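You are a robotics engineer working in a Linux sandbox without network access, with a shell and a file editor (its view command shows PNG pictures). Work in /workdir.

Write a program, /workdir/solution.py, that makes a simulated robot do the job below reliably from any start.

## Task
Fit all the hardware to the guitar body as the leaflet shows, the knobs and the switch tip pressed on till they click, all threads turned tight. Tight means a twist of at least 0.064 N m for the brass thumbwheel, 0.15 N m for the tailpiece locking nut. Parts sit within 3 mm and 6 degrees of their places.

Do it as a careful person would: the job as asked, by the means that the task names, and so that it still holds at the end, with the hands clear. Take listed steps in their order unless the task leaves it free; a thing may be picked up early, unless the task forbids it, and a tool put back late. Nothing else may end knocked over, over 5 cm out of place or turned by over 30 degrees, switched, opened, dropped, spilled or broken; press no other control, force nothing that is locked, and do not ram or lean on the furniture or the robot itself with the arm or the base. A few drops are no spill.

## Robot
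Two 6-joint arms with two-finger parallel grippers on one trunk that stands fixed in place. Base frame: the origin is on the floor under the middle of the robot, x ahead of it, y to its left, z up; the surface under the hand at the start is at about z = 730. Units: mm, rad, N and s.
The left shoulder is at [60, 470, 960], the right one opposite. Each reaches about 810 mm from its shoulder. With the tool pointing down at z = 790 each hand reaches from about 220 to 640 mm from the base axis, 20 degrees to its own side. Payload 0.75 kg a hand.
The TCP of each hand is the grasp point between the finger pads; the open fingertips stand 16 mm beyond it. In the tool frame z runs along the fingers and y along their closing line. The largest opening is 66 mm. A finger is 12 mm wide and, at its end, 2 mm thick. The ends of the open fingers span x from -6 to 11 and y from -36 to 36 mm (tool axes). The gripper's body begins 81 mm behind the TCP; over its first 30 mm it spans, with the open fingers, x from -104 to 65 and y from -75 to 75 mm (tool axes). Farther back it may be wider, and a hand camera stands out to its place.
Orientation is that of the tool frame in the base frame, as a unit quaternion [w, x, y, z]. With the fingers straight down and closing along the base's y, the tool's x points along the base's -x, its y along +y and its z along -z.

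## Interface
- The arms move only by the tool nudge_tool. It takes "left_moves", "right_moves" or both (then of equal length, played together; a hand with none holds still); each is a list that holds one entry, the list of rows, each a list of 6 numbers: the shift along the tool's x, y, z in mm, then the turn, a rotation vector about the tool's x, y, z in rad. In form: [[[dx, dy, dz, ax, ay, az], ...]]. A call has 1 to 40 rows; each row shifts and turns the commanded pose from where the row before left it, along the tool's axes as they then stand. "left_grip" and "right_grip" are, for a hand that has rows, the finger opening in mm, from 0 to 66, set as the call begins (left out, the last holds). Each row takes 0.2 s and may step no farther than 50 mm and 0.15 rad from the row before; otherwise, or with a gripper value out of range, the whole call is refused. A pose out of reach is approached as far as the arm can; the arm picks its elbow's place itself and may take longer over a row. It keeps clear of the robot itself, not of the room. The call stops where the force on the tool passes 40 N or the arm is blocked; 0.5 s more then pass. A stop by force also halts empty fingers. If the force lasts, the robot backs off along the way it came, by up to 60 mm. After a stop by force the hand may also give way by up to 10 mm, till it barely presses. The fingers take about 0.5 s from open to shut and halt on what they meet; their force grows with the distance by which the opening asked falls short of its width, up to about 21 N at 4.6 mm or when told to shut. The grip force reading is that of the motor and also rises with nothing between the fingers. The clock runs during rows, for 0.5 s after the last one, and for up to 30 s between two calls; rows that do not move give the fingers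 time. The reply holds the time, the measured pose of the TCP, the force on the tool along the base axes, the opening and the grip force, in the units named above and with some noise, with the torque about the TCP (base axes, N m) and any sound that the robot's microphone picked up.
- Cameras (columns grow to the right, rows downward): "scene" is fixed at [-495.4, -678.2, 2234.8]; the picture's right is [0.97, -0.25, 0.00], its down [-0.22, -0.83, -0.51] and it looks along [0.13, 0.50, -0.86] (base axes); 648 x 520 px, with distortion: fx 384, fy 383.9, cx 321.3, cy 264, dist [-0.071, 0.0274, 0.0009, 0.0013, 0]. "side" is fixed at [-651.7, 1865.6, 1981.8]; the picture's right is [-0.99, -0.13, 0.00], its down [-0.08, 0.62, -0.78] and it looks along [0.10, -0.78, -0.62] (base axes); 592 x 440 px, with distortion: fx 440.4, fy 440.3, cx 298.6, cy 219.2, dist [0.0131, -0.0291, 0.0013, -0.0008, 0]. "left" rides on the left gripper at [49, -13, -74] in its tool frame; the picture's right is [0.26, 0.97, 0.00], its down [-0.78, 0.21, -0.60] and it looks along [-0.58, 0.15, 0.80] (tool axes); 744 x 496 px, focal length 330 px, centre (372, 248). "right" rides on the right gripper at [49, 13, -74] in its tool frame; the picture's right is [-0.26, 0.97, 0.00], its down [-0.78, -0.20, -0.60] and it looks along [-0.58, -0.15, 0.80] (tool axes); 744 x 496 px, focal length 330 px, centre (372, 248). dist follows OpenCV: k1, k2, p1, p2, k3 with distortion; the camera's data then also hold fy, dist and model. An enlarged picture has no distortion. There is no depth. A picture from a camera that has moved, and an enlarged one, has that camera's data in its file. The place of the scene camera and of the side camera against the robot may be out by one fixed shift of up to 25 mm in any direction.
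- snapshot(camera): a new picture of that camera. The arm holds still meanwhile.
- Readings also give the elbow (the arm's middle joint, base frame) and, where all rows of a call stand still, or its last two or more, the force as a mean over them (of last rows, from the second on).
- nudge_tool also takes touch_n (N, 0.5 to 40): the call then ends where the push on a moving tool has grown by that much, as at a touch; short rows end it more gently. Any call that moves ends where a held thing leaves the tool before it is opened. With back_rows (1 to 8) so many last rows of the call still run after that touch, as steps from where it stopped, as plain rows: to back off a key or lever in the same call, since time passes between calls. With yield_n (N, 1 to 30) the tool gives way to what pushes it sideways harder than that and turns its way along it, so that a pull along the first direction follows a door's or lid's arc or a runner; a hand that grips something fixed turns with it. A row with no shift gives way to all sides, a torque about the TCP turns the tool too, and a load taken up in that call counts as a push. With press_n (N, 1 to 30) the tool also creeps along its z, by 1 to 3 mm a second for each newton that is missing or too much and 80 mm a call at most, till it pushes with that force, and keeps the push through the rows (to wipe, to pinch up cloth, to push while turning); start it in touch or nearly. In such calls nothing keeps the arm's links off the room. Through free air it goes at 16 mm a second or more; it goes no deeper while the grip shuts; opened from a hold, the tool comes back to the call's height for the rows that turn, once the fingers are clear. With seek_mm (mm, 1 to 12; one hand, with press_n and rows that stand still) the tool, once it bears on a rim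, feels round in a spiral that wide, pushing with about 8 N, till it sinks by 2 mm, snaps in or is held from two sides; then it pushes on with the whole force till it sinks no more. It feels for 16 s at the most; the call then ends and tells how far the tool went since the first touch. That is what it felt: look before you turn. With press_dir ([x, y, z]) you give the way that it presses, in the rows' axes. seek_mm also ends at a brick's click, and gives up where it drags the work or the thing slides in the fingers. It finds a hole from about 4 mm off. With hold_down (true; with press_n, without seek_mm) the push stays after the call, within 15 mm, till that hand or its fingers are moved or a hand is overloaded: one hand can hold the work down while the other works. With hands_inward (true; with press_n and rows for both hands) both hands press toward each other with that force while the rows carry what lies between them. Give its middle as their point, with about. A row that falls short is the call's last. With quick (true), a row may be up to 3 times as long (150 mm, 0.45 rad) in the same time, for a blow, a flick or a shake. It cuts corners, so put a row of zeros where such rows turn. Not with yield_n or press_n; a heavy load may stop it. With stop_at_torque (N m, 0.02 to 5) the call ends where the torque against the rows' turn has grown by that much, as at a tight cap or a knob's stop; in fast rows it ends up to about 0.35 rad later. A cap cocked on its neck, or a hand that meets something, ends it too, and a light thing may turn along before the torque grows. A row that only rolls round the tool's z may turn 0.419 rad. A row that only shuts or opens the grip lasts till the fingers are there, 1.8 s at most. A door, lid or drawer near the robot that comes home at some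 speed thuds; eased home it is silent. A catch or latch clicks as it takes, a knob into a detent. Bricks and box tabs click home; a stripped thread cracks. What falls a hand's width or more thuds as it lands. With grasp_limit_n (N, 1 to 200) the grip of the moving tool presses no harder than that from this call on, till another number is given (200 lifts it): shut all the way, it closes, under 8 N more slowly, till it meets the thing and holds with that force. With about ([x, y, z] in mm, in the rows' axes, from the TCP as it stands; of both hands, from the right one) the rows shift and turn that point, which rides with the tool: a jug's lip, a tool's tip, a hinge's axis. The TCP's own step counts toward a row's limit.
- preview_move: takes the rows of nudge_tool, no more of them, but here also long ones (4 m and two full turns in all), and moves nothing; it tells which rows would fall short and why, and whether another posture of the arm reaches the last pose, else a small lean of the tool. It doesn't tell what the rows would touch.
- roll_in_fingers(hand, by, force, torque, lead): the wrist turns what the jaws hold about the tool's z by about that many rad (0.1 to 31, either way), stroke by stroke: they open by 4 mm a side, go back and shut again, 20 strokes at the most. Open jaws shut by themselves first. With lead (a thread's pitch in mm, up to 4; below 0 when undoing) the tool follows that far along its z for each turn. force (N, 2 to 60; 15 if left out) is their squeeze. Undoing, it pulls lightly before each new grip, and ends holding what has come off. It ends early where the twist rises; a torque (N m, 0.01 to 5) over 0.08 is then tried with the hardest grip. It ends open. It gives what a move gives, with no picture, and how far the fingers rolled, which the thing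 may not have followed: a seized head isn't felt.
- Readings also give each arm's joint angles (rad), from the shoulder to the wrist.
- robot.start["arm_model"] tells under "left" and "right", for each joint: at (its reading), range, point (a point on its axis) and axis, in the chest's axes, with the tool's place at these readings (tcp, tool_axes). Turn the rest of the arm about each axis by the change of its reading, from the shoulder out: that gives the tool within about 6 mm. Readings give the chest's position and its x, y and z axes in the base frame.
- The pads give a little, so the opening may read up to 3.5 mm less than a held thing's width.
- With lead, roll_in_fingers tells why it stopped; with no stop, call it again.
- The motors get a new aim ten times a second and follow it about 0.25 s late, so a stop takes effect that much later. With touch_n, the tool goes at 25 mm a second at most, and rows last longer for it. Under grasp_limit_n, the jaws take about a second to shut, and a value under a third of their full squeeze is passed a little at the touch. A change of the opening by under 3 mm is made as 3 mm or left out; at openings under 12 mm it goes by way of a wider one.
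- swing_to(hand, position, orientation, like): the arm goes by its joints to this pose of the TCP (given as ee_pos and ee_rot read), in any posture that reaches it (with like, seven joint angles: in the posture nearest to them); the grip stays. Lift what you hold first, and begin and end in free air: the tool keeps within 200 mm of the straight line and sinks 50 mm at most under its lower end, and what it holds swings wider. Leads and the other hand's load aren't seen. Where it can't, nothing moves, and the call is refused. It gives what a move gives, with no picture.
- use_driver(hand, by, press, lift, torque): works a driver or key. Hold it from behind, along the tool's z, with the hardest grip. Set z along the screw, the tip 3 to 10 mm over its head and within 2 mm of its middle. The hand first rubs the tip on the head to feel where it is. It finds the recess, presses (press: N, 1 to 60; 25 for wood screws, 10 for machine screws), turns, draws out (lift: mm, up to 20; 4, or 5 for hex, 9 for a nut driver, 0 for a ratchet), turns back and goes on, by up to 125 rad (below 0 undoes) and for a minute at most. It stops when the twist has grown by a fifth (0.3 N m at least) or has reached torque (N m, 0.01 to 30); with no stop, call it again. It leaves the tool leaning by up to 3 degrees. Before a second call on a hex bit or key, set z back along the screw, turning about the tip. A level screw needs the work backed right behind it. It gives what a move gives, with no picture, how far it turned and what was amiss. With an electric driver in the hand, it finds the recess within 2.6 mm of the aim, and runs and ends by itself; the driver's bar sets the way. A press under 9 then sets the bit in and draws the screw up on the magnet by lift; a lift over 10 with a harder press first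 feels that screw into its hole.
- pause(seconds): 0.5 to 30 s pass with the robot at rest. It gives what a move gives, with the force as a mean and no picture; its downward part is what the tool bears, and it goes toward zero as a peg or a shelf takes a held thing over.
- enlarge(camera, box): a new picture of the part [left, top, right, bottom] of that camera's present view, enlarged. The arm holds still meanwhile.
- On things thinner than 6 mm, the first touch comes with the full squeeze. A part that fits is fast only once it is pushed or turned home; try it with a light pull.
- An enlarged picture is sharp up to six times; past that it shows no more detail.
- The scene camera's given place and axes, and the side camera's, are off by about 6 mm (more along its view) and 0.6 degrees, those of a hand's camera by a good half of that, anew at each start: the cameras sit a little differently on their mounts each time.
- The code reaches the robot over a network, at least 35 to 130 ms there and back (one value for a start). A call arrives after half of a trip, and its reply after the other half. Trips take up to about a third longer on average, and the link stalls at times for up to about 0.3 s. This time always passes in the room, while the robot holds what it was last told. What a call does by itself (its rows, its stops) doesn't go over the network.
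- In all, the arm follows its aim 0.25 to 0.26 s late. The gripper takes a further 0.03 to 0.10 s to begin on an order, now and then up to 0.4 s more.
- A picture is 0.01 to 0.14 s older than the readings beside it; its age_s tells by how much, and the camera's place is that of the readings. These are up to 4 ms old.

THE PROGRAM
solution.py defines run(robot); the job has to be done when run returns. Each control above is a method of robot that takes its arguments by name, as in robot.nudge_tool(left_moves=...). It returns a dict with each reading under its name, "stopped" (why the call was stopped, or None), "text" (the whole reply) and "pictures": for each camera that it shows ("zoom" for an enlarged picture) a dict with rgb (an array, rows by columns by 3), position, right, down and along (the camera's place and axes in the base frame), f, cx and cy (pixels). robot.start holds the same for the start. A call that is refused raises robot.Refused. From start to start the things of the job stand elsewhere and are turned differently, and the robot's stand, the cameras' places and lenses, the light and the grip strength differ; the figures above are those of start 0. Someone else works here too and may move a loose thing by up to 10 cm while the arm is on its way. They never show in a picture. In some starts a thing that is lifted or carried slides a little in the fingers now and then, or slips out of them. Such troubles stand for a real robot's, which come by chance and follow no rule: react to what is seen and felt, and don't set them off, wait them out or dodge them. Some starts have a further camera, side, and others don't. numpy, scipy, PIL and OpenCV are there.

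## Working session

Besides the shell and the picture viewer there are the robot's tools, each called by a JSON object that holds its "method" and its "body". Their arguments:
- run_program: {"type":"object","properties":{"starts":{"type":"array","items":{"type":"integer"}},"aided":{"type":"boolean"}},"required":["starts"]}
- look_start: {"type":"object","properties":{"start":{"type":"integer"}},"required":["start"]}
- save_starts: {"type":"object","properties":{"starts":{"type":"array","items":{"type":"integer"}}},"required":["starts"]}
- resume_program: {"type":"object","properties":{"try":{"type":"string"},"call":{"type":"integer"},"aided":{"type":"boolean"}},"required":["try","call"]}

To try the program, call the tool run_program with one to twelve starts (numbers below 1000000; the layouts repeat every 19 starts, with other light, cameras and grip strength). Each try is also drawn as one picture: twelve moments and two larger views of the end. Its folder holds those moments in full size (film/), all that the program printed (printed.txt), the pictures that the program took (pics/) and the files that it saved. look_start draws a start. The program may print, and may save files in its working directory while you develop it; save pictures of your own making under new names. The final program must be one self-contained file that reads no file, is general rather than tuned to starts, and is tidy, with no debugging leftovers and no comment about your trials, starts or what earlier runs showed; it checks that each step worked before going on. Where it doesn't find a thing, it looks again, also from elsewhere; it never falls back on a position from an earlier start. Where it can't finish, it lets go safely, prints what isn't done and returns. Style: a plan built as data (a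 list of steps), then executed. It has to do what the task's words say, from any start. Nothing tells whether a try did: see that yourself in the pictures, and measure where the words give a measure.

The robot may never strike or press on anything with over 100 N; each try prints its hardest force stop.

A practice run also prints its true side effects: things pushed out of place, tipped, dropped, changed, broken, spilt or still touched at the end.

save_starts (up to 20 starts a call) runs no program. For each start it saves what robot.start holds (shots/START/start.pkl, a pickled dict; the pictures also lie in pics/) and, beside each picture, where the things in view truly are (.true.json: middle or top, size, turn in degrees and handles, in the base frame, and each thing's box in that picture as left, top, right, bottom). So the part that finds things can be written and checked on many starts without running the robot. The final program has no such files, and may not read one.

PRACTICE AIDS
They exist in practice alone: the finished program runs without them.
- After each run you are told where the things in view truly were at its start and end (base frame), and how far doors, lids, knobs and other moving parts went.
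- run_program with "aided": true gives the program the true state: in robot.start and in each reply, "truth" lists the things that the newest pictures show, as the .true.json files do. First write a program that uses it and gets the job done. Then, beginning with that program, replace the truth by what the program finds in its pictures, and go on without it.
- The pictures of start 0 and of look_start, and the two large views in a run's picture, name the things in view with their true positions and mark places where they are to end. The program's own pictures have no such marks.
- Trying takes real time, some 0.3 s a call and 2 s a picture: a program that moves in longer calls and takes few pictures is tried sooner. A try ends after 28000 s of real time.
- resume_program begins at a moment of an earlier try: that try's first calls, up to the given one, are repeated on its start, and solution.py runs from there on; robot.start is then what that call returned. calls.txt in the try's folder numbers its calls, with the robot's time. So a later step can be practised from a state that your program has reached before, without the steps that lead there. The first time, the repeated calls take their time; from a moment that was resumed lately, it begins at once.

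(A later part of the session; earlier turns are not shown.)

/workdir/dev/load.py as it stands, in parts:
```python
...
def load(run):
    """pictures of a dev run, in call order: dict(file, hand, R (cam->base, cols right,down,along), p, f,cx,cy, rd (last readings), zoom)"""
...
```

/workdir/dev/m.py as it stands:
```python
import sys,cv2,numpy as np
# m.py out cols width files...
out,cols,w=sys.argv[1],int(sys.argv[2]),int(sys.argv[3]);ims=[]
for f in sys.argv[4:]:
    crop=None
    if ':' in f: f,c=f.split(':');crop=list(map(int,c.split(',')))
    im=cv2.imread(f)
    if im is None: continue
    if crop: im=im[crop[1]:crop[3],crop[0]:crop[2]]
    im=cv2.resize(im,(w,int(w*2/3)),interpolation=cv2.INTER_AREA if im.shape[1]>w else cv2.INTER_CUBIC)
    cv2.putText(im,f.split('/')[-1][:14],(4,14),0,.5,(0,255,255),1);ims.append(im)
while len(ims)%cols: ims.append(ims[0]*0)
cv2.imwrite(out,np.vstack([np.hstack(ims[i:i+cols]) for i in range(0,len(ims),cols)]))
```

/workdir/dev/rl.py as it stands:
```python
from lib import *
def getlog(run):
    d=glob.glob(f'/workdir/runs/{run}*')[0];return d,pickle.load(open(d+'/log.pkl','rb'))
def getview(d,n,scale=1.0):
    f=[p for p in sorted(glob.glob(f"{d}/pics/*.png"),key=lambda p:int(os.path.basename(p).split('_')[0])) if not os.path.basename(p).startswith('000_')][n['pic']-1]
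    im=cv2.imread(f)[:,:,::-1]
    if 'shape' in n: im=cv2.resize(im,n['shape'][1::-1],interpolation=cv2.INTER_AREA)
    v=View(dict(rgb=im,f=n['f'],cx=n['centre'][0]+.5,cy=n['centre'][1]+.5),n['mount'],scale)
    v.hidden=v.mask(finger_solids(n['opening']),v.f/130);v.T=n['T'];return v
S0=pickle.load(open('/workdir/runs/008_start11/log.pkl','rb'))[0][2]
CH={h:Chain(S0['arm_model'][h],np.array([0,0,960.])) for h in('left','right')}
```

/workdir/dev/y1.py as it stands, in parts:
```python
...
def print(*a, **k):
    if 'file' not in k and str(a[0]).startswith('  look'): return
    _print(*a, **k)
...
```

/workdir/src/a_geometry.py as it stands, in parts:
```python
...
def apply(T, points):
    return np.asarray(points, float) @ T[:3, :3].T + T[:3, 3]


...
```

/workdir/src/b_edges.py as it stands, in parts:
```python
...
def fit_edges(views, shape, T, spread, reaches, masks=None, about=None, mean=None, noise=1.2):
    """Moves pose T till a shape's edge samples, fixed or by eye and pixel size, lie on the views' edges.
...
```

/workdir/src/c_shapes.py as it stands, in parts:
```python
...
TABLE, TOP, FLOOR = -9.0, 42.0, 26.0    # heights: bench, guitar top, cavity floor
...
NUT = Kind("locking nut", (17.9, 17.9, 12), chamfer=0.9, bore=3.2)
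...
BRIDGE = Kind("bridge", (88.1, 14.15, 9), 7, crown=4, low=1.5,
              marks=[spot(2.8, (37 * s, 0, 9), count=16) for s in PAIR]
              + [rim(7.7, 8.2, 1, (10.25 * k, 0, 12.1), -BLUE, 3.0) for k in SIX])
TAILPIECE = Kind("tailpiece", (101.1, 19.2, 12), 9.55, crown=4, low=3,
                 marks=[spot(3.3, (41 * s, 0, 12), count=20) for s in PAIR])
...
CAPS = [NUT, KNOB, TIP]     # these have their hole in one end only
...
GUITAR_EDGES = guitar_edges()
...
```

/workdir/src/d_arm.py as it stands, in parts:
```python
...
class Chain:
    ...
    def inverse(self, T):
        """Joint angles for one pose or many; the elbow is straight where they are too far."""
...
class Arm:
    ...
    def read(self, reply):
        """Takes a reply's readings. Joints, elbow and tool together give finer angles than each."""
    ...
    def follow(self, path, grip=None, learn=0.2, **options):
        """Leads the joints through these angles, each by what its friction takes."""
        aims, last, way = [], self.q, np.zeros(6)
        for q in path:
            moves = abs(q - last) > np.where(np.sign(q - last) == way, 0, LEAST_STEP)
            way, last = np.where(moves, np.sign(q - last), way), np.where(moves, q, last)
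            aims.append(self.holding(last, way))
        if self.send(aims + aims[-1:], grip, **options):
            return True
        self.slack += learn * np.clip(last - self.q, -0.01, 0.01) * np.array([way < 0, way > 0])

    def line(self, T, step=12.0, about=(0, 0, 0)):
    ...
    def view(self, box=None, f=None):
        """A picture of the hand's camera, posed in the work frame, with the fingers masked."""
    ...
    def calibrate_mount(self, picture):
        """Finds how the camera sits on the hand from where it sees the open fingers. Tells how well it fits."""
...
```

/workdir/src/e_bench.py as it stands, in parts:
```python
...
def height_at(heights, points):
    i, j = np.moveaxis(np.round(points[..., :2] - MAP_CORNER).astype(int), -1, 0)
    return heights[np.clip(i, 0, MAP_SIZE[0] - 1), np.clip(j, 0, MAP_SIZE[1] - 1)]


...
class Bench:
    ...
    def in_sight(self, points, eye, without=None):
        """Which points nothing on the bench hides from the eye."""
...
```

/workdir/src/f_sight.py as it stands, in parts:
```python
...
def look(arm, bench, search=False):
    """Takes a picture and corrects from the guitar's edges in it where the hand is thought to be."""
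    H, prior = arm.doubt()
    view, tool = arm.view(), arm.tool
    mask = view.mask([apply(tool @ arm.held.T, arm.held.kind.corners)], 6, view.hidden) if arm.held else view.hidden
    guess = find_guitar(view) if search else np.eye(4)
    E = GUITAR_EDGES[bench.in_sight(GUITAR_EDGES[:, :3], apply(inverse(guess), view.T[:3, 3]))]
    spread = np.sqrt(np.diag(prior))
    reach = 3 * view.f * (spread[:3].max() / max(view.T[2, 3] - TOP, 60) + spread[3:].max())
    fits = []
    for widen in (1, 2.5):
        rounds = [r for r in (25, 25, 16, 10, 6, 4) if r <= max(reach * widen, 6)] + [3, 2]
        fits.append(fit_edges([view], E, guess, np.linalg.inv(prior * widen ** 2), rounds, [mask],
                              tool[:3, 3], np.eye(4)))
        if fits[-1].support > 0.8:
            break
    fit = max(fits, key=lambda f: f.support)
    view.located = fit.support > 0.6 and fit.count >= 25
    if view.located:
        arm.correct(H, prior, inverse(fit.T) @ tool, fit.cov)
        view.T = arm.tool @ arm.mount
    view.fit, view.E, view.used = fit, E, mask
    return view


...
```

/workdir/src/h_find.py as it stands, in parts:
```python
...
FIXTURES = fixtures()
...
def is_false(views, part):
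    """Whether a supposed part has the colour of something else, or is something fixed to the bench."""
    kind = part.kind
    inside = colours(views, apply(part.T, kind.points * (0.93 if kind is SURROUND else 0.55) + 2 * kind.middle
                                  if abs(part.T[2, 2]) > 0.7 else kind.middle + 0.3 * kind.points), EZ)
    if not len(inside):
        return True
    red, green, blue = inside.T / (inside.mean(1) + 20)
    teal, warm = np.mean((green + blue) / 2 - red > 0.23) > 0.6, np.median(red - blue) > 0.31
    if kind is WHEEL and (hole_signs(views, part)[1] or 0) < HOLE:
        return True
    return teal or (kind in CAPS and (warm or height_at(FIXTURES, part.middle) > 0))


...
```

View /tmp/m.jpg

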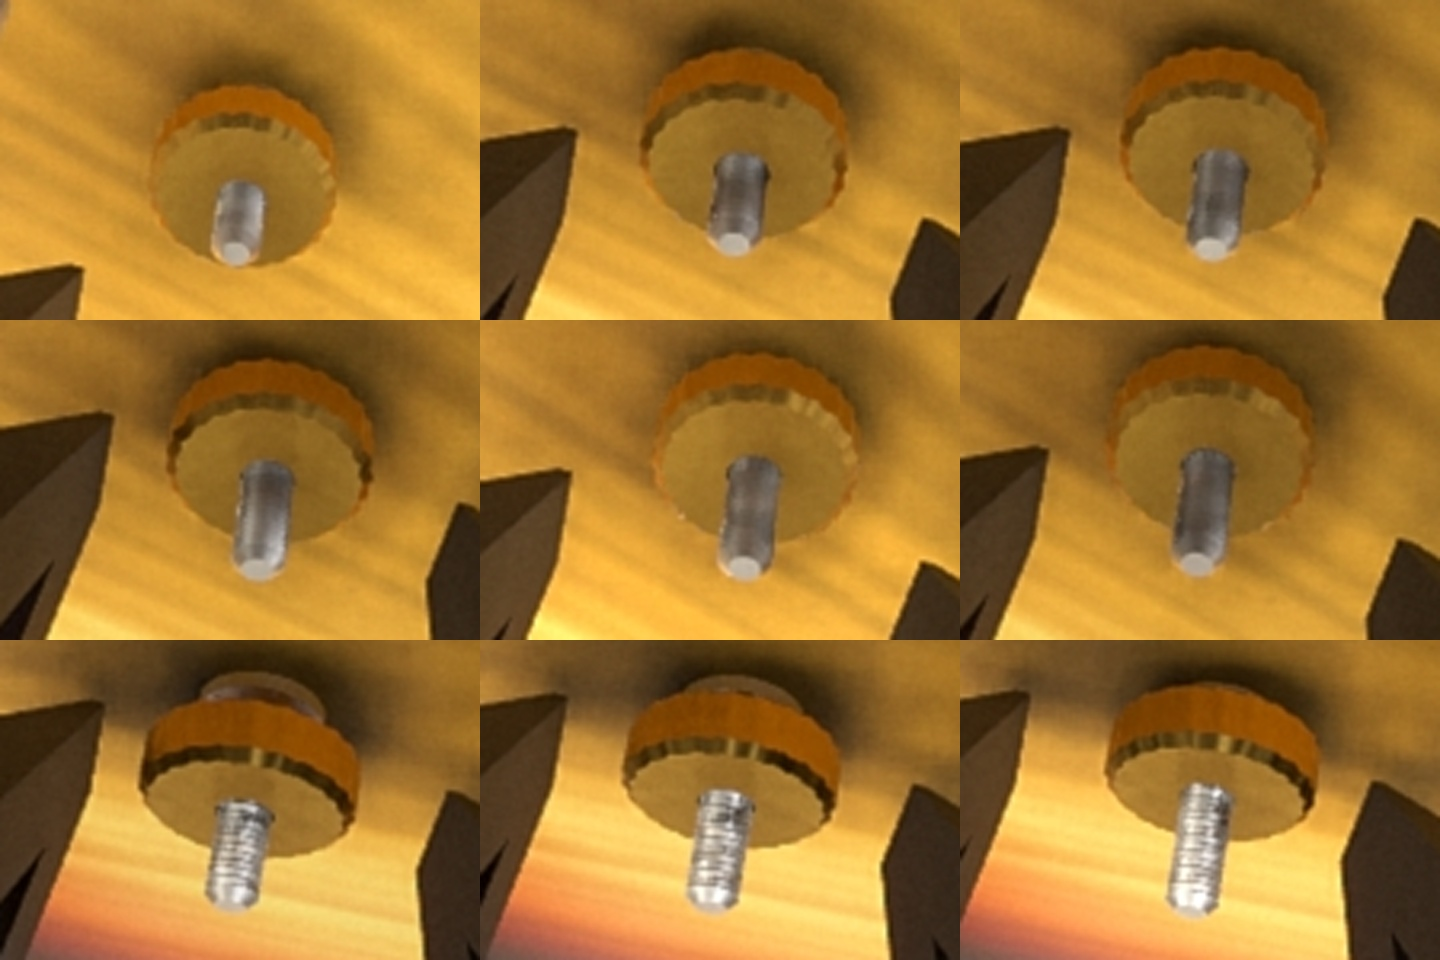

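```bash
cd /workdir/dev; export PYTHONPATH=$PYTHONPATH:.; cat cm.py; cat lib.py; ls ../runs/025_start117/pics | head -12; cat > /tmp/a.py <<'E'
from rl import *
import json
np.set_printoptions(precision=2, suppress=True, linewidth=200)
for run in ('025_start117','025_start140','025_start174'):
  d,L=getlog(run)
  for side in ('left','right'):
    vs=[e[1] for e in L if e[0]=='view' and e[1]['side']==side]
    if not vs: continue
    j=json.load(open(f'{d}/pics/000_{side}.json')); print(list(j)[:0], end='')
    j['rgb']=cv2.imread(f'{d}/pics/000_{side}.png')[:,:,::-1]
    a=Arm.__new__(Arm); a.opening=66; 
    M0=pickle.load(open('M0.pkl','rb'))
    a.given_mount=M0[side] if isinstance(M0,dict) else M0[side=='right']
    s=a.calibrate_mount(j)
    print(run,side,'%.2f'%s,'old',vs[0]['mount'][:3,3],'new',a.mount[:3,3])
E
python3 /tmp/a.py
```

```text
from rl import *
def starts():
    for d in sorted(glob.glob('/workdir/runs/02[1-9]_*')+glob.glob('/workdir/runs/0[3-9]*')):
        for side in('left','right'):
            f=d+f'/pics/000_{side}'
            if os.path.exists(f+'.json'): yield os.path.basename(d),side,dict(json.load(open(f+'.json')),rgb=cv2.imread(f+'.png')[:,:,::-1])
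M0=pickle.load(open('M0.pkl','rb'))
if __name__=='__main__':
  ims=[]
  for run in('025_start159','025_start140'):
    d,L=getlog(run)
    for side in('left','right'):
        m=[n[1]['mount'] for n in L if n[0]=='view' and n[1]['side']==side][0];print(run,side,m[:3,3],m[:3,2])
        v=View(dict(json.load(open(d+f'/pics/000_{side}.json')),rgb=cv2.imread(d+f'/pics/000_{side}.png')[:,:,::-1]),m);ims.append(draw(v,finger_edges(65.9)))
    print([n[1]['error'] for n in L if n[0]=='look' and n[1]['side']=='left'][14])
  tile(ims,2)
import sys,glob,os
sys.path.insert(0,'/workdir/dev')
from load import *
for f in sorted(glob.glob('/workdir/src/*.py')): exec(compile(open(f).read(),f,'exec'))
np.set_printoptions(precision=2,suppress=True,linewidth=200)
def mkview(v,T=None):
    return View(dict(rgb=img(v),f=v['f'],cx=v['cx'],cy=v['cy']),pose(v['p'],Rotation.from_matrix(v['R']).as_matrix()) if T is None else T)
def draw(view,E,im=None,col=(0,255,0),sc=1,mask=None):
    if im is None:
        im=view.rgb[:,:,::-1].copy()
        if sc!=1: im=cv2.resize(im,None,fx=sc,fy=sc,interpolation=cv2.INTER_CUBIC)
    uv=view.project(E[:,:3]);ok=view.sees(uv,mask)&(view.depth(E[:,:3])>20)
    for p in uv[ok]: cv2.circle(im,tuple(int(x) for x in ((p+0.5)*sc-0.5)*16),16,col,-1,cv2.LINE_AA,4)
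    return im
def tile(ims,cols,out='/workdir/pics/m.png',w=None):
    if w: ims=[cv2.resize(i,(w,int(w*i.shape[0]/i.shape[1])),interpolation=cv2.INTER_AREA) for i in ims]
    H=max(i.shape[0] for i in ims);W=max(i.shape[1] for i in ims)
    ims=[cv2.copyMakeBorder(i,0,H-i.shape[0],0,W-i.shape[1],cv2.BORDER_CONSTANT) for i in ims]
    while len(ims)%cols: ims.append(ims[0]*0)
    cv2.imwrite(out,np.vstack([np.hstack(ims[i:i+cols]) for i in range(0,len(ims),cols)]))
000_left.json
000_left.png
000_right.json
000_right.png
000_scene.json
000_scene.png
000_side.json
000_side.png
005_left.json
005_left.png
007_left.json
007_left.png
[]025_start117 left 0.94 old [ 48.9   -8.1  -74.18] new [ 51.23 -11.92 -82.02]
[]025_start117 right 0.92 old [ 48.3   13.03 -73.77] new [ 44.06   9.77 -66.78]
[]025_start140 left 0.98 old [ 48.71 -12.75 -74.46] new [ 48.82 -12.71 -74.59]
[]025_start140 right 0.96 old [ 50.88  15.17 -74.79] new [ 50.98  15.19 -74.92]
[]025_start174 left 0.95 old [ 48.02 -11.44 -71.92] new [ 48.   -11.39 -71.96]
[]025_start174 right 0.99 old [ 46.98  11.72 -69.53] new [ 46.94  11.71 -69.57]
```

```bash
cd /workdir; grep -n "stroke\|STROKE\|measure\|press\|INSERT\|bring" runs/025_start140/detail.txt | cut -c1-150 | sed -n 1,50p; grep -n "roll_in" dev/*.py | head -3; cat dev/mech.py | head -60
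```

```text
32:[63 168s]  INSERT tilt -5
35:[69 177s]    bring [0.0, 102.0, 67.0] miss [0.0, 0.2, -1.6] z 65.4 F [1.0, -1.0, 1.0] 
36:[70 179s]    bring [0.0, 102.0, 60.8] miss [-0.7, 0.5, 0.2] z 61.0 F [2.0, -1.0, 2.0] 
37:[71 180s]    bring [0.0, 102.0, 60.0] miss [0.1, -0.3, 0.9] z 60.9 F [-1.0, 0.0, 1.0] 
39:[73 182s]    bring [0.0, 102.0, 56.9] miss [-0.2, 0.0, -0.2] z 56.8 F [-3.0, 2.0, 2.0] 
40:[74 183s]    bring [0.0, 102.0, 52.9] miss [-0.7, 0.4, -1.5] z 51.5 F [-9.0, 4.0, 1.0] 
41:[75 184s]    bring [0.0, 102.0, 48.9] miss [-0.4, 0.2, -0.1] z 48.8 F [-4.0, 2.0, 2.0] 
42:[76 186s]    bring [0.0, 102.0, 44.9] miss [-0.8, 0.4, 0.1] z 45.0 F [-1.0, 1.0, 4.0] 
43:[77 187s]    bring [0.0, 102.0, 42.5] miss [0.2, -0.2, 2.4] z 44.9 F [-2.0, 1.0, 4.0] 
44:[78 189s]    press 3 [0.3, 101.8, 44.8] F [2.0, -1.0, 8.0] 
46:[84 194s]   measure [0.3, -0.0, -0.2] [1.1, -0.0, 0.1] sup 0.91 True p 32
53:[95 212s]  INSERT tilt -5
56:[101 224s]    bring [-41.0, 102.0, 67.0] miss [-0.2, 0.7, -0.2] z 66.8 F [5.0, -2.0, 0.0] 
57:[102 226s]    bring [-41.0, 102.0, 60.8] miss [0.4, 0.1, 1.5] z 62.3 F [-1.0, 0.0, 8.0] 
58:[103 227s]    bring [-41.0, 102.0, 60.0] miss [0.5, -0.0, 2.4] z 62.4 F [-7.0, 5.0, 6.0] 
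60:[105 228s]    bring [-41.0, 102.0, 58.5] miss [0.8, 0.4, 3.5] z 62.0 F [-1.0, -0.0, 10.0] 
61:[106 230s]    press 3 [-40.3, 102.3, 62.0] F [-3.0, 1.0, 7.0] 
62:[109 234s]  STROKE left tilt -5 deg 345
65:[116 265s]    stroke  k 68 turns 0.94 z 61.1 pad [0.3, -0.8, 66.1] M [-0.02, 0.0, 0.11] F [4.0, -4.0, -4.0] w 16.8 []
67:[126 309s]    stroke  k 68 turns 1.89 z 60.1 pad [0.8, -0.6, 65.6] M [0.07, 0.08, 0.06] F [8.0, -8.0, 0.0] w 16.8 []
70:[136 351s]    stroke  k 68 turns 2.83 z 59.2 pad [0.2, -0.2, 64.1] M [0.07, 0.06, 0.08] F [7.0, -8.0, -6.0] w 16.8 []
72:[144 390s]    stroke  k 68 turns 3.78 z 58.3 pad [0.7, -0.3, 63.4] M [-0.09, -0.15, 0.09] F [6.0, -4.0, -7.0] w 16.8 []
75:[152 430s]    stroke  k 68 turns 4.72 z 57.3 pad [-0.3, -0.0, 62.9] M [-0.04, -0.14, 0.13] F [4.0, -4.0, -6.0] w 16.8 []
77:[160 468s]    stroke  k 68 turns 5.67 z 57.0 pad [-0.8, 0.4, 62.6] M [0.14, 0.13, 0.1] F [9.0, -7.0, -6.0] w 16.8 []
80:[170 508s]    stroke  k 68 turns 6.61 z 57.0 pad [-1.2, 0.2, 64.1] M [0.0, 0.03, 0.18] F [4.0, -4.0, -6.0] w 16.8 []
82:[179 533s]    stroke STOP k 5 turns 6.68 z 57.0 pad [-0.3, 0.7, 62.7] M [0.17, 0.13, 0.05] F [-1.0, 1.0, 1.0] w 16.8 []
84:[184 538s]   measure [-0.2, 0.1, -0.1] [0.4, 0.1, 0.0] sup 0.78 True p 44
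dev/x1.py:46:        r = L.read(robot.roll_in_fingers(hand='left', by=6.3, lead=0.8, torque=0.1)); print(r['text'].split('\nt:')[0][:600], apply(L.tool,(PAD_X,0,16))-seat[:3,3], L.opening)
VERBOSE = False
def lift_to(arm, T, grip=None):
    q1 = arm.joints_for(T); n = int(np.ceil(1.5*max(abs(q1-arm.q).max()/0.13, norm(gap(arm.tool,T)[:3])/40)))+1
    assert arm.chain.room(q1) > -0.1, q1
    s = np.arange(1,n+1)/n; s = s*s*(3-2*s)
    arm.follow([arm.q+(q1-arm.q)*k for k in s], grip, learn=0.1)
def up(arm, z=110):
    T = arm.tool
    if T[2,3] < z: arm.move(shifted(T, (z-T[2,3])*EZ), 25, learn=0.1)
def tool_over(point, az, tilt=0, x=PAD_X):
    G = pose(R=pointing(az,tilt)); return shifted(G, np.array(point,float)-apply(G,(x,0,16)))
def boot(robot):
    bench = Bench(); L, R = Arm(robot,'left'), Arm(robot,'right')
    for A in (L,R): A.calibrate_mount(robot.start['pictures'][A.side])
    park(R); park(L); return bench, L, R
def park(A):
    A.swing(A.chain.inverse(pose((300,400*np.sign(A.chain.shoulder[1]),1000), pointing(0,0))))
def wake(A, bench):
    s = np.sign(A.chain.shoulder[1])
    A.swing(A.chain.inverse(pose((330,150 if s>0 else -40,1080), pointing(-0.25*s,0)))); A.grip(0)
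    look(A, bench, True)
    for p,a,t in (((-90,150,260),-0.9,0.1),((-20,150,200),-1.6,0.),((-40,120,200),0.6,-0.1),((-40,200,160),-0.3,0.4)):
        lift_to(A, pose(np.array(p)*(1,s,1),pointing(a*s,t))); look(A,bench)
def inhand(A, tag=None):
    part = A.held; K = part.kind
    z = close_up(A, apply(part.T, K.corners)); z.T = A.mount
    f = fit_edges([z], K.edges, part.T, [1.5,.7,1.0,.02,.06,.01], (16,10,6,4,3,2), about=apply(part.T,K.middle))
    print('  in hand', gap(part.T,f.T)[:3], np.degrees(gap(part.T,f.T)[3:]), '%.2f'%f.support); part.T = f.T
    overlay(f'hand{z.pic:03d}', z, [(moved(K.edges(apply(inverse(f.T),z.T[:3,3])),f.T),(0,255,0),None)])
def pick(A, bench, part, az, tip, tilt=0, x=PAD_X, spread=[3,3,.7,.01,.01,.05]):
    K = part.kind; up(A)
    def goal():
        a = az
        if not K.round:
            a = np.arctan2(part.T[1,0],part.T[0,0]); a = az+wrap(a-az,np.pi)
        return tool_over(apply(part.T,(0,0,tip)), a, tilt, x)
    lift_to(A, shifted(goal(), 100*EZ), grip=min(K.width+16,66)); A.move(shifted(goal(), (25+K.height)*EZ)); v = look(A,bench)
    z = close_up(A, apply(inverse(A.tool)@part.T, K.corners))
    f = fit_edges([v], K.edges, part.T, spread, (10,6,4,3)); f = fit_edges([v,z], K.edges, f.T, spread, (6,4,3,2), mean=part.T); print(K.name, f.T[:3,3], '%.2f'%f.support); part.T = f.T
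    overlay(f'part{z.pic:03d}', z, [(moved(K.edges(apply(inverse(f.T),z.T[:3,3])),f.T),(0,255,0),None)])
    g = goal(); A.move(shifted(g,4*EZ), 8); A.move(g, 3); print('  miss', gap(g,A.tool)[:3])
    before = A.tool
    A.grip(0); print('  width', A.opening, 'moved', gap(before,A.tool)[:3]); part.T = inverse(A.tool)@part.T; A.held = part
    part.T[1,3] -= apply(part.T,K.middle)[1]
    A.move(shifted(A.tool, 22*EZ), 5); inhand(A); up(A)
def seat_for(A, xyz, az):
    """pose of the held part, upright at xyz, with the tool's azimuth about az"""
    part = A.held
    if not part.kind.round:
        c = [pose(xyz, about_axis(2,a)) for a in (0,np.pi)]
        return max(c, key=lambda S: -(S@inverse(part.T))[:3,0]@heading(np.array(az)))
    G = inverse(part.T); a = np.arctan2(G[1,1],G[0,1])-np.pi/2
    return pose(xyz, about_axis(2,az-a))
def insert(A, bench, xy, top, az, first=3.0, need=1.2, tries=12):
    part = A.held
    at = lambda h, off=np.zeros(3): shifted(seat_for(A,(*xy,top),az),h*EZ+off)@inverse(part.T); P = lambda: part.T[:3,3]
    where = lambda: (A.tool@part.T)[:3,3]-(*xy,top)
    lift_to(A, at(50)); A.move(at(10)); look(A,bench); inhand(A)
    for k in range(tries):
        A.move(at(3),4,P()); a = where()
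```

```bash
cd /workdir; sed -n 85,125p runs/025_start140/detail.txt | cut -c1-170; ls runs/025_start140/*.jpg | tr '\n' ' ' | sed 's/runs.025_start140.//g'
```

```text
[184 538s] STEP locking nut at (41, 102)
[186 540s]   look l p 45 sup 1.00 n 88 [-0.2, 0.1, 0.0] sd [0.64, 0.45, 0.22] 
[190 551s]   look l p 47 sup 0.64 n 703 [0.0, 0.2, 0.0] sd [0.5, 0.31, 0.35] 
[191 551s]   identify [-9.0, 386.3, -0.5] ->  locking nut [-8.6, 386.1, 0.1] [-0.03, 1.0, -0.0] 0.71 [0.53, 0.01]
[191 551s]  PICK locking nut [-8.6, 386.1, 0.1] left tilt 45 cost 3.6
[194 556s]   look l p 49 sup 0.48 n 396 [-0.3, -0.0, -0.1] sd [0.72, 0.37, 0.21] NOT LOCATED
[195 556s]   seen locking nut [-8.3, 385.4, -0.1] [-0.04, 1.0, -0.0] merit 0.71 p 50
[195 556s] RECOVER the locking nut isn't at [ -9. 386.   0.]
[197 560s] STEP locking nut at (41, 102)
[199 563s]   look l p 51 sup 0.95 n 74 [-0.0, -0.4, 0.3] sd [0.73, 0.36, 0.33] 
[201 565s]   look l p 52 sup 0.96 n 203 [0.1, 0.3, -0.2] sd [0.24, 0.4, 0.12] 
[203 580s]   look l p 53 sup 0.98 n 84 [-0.2, -0.1, -0.1] sd [0.71, 0.49, 0.22] 
[207 590s]   look l p 55 sup 0.64 n 705 [0.2, 0.2, -0.1] sd [0.44, 0.28, 0.31] 
[208 590s]   identify [-8.6, 386.0, 0.5] ->  locking nut [-8.6, 386.1, 0.1] [-0.03, 1.0, -0.0] 0.69 [0.5, 0.0]
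[208 590s]  SEARCH [('g nut', [-9.0, 386.0, 0.0], 0.69)] missing []
[208 590s]  PICK locking nut [-8.6, 386.1, 0.1] left tilt 45 cost 3.6
[211 596s]   look l p 57 sup 0.45 n 367 [-0.1, -0.1, 0.1] sd [1.17, 0.45, 0.26] NOT LOCATED
[212 596s]   seen locking nut [-8.4, 385.3, 0.1] [-0.04, 1.0, -0.0] merit 0.70 p 58
[212 596s] RECOVER the locking nut isn't at [ -9. 386.   0.]
[214 599s] STEP locking nut at (41, 102)
[216 603s]   look l p 59 sup 0.95 n 74 [0.0, -0.6, 0.1] sd [0.72, 0.36, 0.33] 
[218 605s]   look l p 60 sup 0.96 n 205 [0.2, 0.5, -0.0] sd [0.24, 0.4, 0.12] 
[220 619s]   look l p 61 sup 1.00 n 71 [-0.2, -0.3, -0.2] sd [0.56, 0.53, 0.43] 
[223 623s]   look l p 63 sup 0.98 n 62 [-0.0, 0.3, 0.1] sd [0.88, 0.55, 0.59] 
[224 623s]   identify [-9.8, 387.6, -6.0] ->  locking nut [-8.9, 386.3, -0.3] [-0.0, 1.0, 0.0] 0.60 [0.52, None]
[224 623s]  SEARCH [('g nut', [-9.0, 386.0, -0.0], 0.6)] missing []
[224 623s]  PICK locking nut [-8.9, 386.3, -0.3] left tilt 45 cost 3.6
[228 639s]   look l p 65 sup 0.44 n 372 [-0.1, -0.1, 0.0] sd [1.06, 0.4, 0.23] NOT LOCATED
[229 639s]   seen locking nut [-8.3, 385.1, -0.3] [-0.04, 1.0, 0.0] merit 0.73 p 66
[229 639s] RECOVER the locking nut isn't at [ -9. 386.  -0.]
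[231 642s] STEP locking nut at (41, 102)
[233 646s]   look l p 67 sup 0.95 n 72 [0.2, -0.3, 0.5] sd [0.72, 0.36, 0.33] 
[235 648s]   look l p 68 sup 0.97 n 206 [-0.0, 0.2, -0.5] sd [0.24, 0.4, 0.12] 
[235 648s]  SEARCH [('g nut', [-9.0, 386.0, 1.0], 0.67)] missing []
[237 663s]   look l p 69 sup 1.00 n 88 [0.0, -0.1, 0.2] sd [0.7, 0.48, 0.22] 
[241 674s]   look l p 71 sup 0.63 n 696 [-0.0, 0.1, 0.0] sd [0.5, 0.3, 0.35] 
[242 674s]   identify [-8.6, 386.0, 0.5] ->  locking nut [-8.6, 386.1, 0.1] [-0.02, 1.0, -0.0] 0.70 [0.5, 0.0]
[242 674s]  PICK locking nut [-8.6, 386.1, 0.1] left tilt 45 cost 3.6
[245 680s]   look l p 73 sup 0.43 n 349 [-0.1, -0.0, -0.1] sd [1.03, 0.46, 0.28] NOT LOCATED
[246 680s]   seen locking nut [-8.6, 385.3, -0.2] [-0.04, 1.0, 0.0] merit 0.75 p 74
[246 680s] RECOVER the locking nut isn't at [ -9. 386.   0.]
013id.jpg 015id.jpg 026seen.jpg 027hold.jpg 029hold.jpg 030hold.jpg 032meas.jpg 034seen.jpg 035hold.jpg 037hold.jpg 038hold.jpg 044meas.jpg 046id.jpg 048id.jpg 050seen.jpg 054id.jpg 056id.jpg 058seen.jpg 062id.jpg 064id.jpg 066seen.jpg 070id.jpg 072id.jpg 074seen.jpg 078id.jpg 080id.jpg 082seen.jpg 086id.jpg 088id.jpg 090seen.jpg look047.jpg look049.jpg look055.jpg look057.jpg look065.jpg look071.jpg look073.jpg look079.jpg look081.jpg look087.jpg look089.jpg 
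```

```bash
cd /workdir/runs/025_start140; python3 /workdir/dev/m.py /tmp/m.jpg 2 744 look049.jpg 050seen.jpg look047.jpg 048id.jpg
```

```text
(no output)
```

View /tmp/m.jpg

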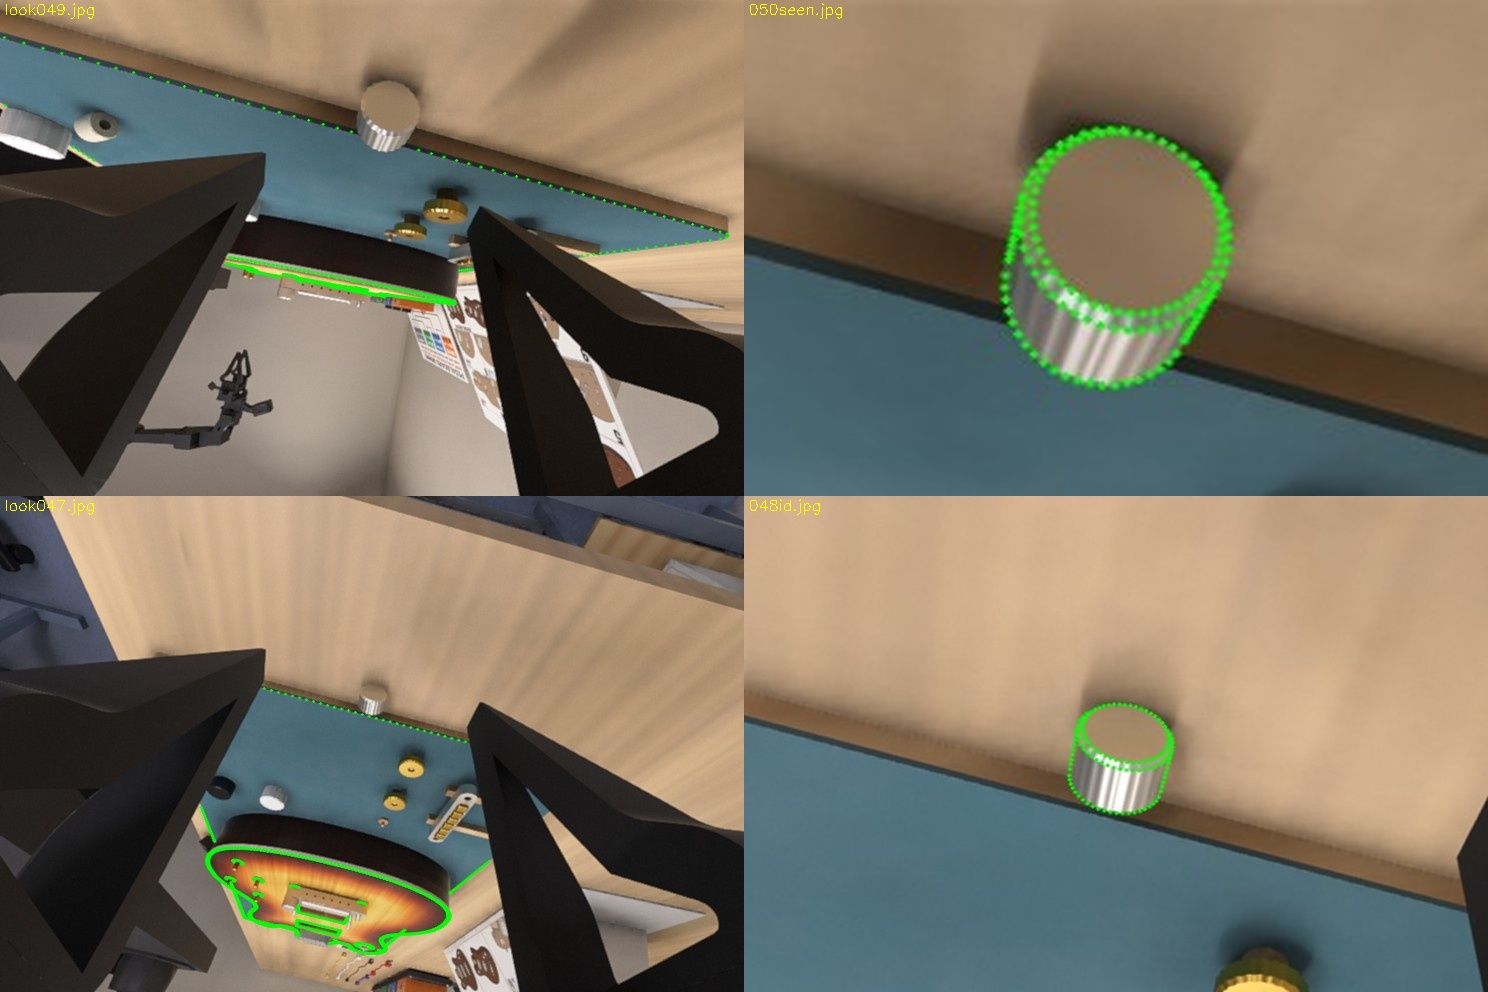

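```bash
cd /workdir; cp -r src /tmp/src_old; python3 - <<'E'
import re
def sub(f,a,b,n=1):
    s=open('src/'+f).read(); assert s.count(a)>=1,(f,a); open('src/'+f,'w').write(s.replace(a,b) if n==0 else s.replace(a,b,n))
sub('d_arm.py',"""        self.slack += learn * np.clip(last - self.q, -0.01, 0.01) * np.array([way < 0, way > 0])
""","""        lesson = learn * np.clip(last - self.q, -0.01, 0.01) * np.array([way < 0, way > 0])
        self.slack = np.clip(self.slack + lesson, -0.007, 0.007)
""")
sub('f_sight.py',"""    E = GUITAR_EDGES[bench.in_sight(GUITAR_EDGES[:, :3], apply(inverse(guess), view.T[:3, 3]))]
""","""    eye = apply(inverse(guess), view.T[:3, 3])
    sight = eye - GUITAR_EDGES[:, :3]
    resolved = (sight[:, 2] > 4.5e-4 * (sight ** 2).sum(1) * 2.5) | (GUITAR_EDGES[:, 2] < FLOOR) | search
    E = GUITAR_EDGES[resolved & bench.in_sight(GUITAR_EDGES[:, :3], eye)]
""")
sub('h_find.py',"""    return teal or (kind in CAPS and (warm or height_at(FIXTURES, part.middle) > 0))
""","""    mirrors = kind in (NUT, BRIDGE, TAILPIECE) and part.merit > 0.55
    return (not mirrors and (teal or kind in CAPS and warm)) or (kind in CAPS and height_at(FIXTURES, part.middle) > 0)
""")
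E
cd dev; export PYTHONPATH=$PYTHONPATH:.; cat > /tmp/a.py <<'E'
from rl import *
res=[]
for run in ('025_start140','025_start174'):
  d,L=getlog(run)
  V={e[1]['pic']:e[1] for e in L if e[0]=='view'}
  for e in L:
    if e[0]=='look' and e[1]['pic']>1 and (e[1]['support']<0.85):
        n=e[1]; v=getview(d,V[n['pic']]); v.T=n['T']; eye=v.T[:3,3]; b=Bench(); out=[]
        for c in (0,0.6e-3,1.1e-3,1.6e-3):
            sight=eye-GUITAR_EDGES[:,:3]
            E=GUITAR_EDGES[((sight[:,2]>c*(sight**2).sum(1))|(GUITAR_EDGES[:,2]<FLOOR))&b.in_sight(GUITAR_EDGES[:,:3],eye)]
            f=fit_edges([v],E,np.eye(4),[1,1,1,.005,.005,.005],(6,4,3,2),about=n['tool'][:3,3]); out.append('%.2f/%d'%(f.support,f.count))
        print(run[-3:],n['pic'],eye.round(),out)
E
python3 /tmp/a.py
```

```text
140 47 [ -8. 532. 169.] ['0.61/734', '0.59/267', '0.71/143', '0.71/143']
140 49 [-23. 480.  57.] ['0.26/258', '0.80/76', '0.80/76', '0.80/76']
140 55 [ -8. 531. 170.] ['0.61/735', '0.58/264', '0.71/141', '0.71/141']
140 57 [-23. 481.  60.] ['0.27/262', '0.80/79', '0.80/79', '0.80/79']
140 65 [-21. 481.  59.] ['0.27/262', '0.81/76', '0.81/76', '0.81/76']
140 71 [ -8. 530. 171.] ['0.60/726', '0.59/270', '0.71/141', '0.71/141']
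140 73 [-23. 480.  59.] ['0.28/273', '0.80/78', '0.80/78', '0.80/78']
140 79 [ -8. 532. 171.] ['0.60/729', '0.58/270', '0.70/141', '0.70/141']
140 81 [-23. 480.  60.] ['0.26/257', '0.80/80', '0.80/80', '0.80/80']
140 87 [ -8. 529. 171.] ['0.61/737', '0.59/276', '0.70/141', '0.70/141']
140 89 [-21. 481.  60.] ['0.30/293', '0.82/80', '0.82/80', '0.82/80']
174 4 [-122.  141.  194.] ['0.85/637', '0.85/637', '0.87/530', '0.90/421']
174 59 [-84.  11. 106.] ['0.45/166', '0.45/166', '0.37/109', '0.31/63']
174 61 [-84.  13. 103.] ['0.43/154', '0.43/154', '0.33/96', '0.33/68']
174 64 [-83.  13. 123.] ['0.62/246', '0.62/246', '0.59/218', '0.47/110']
```

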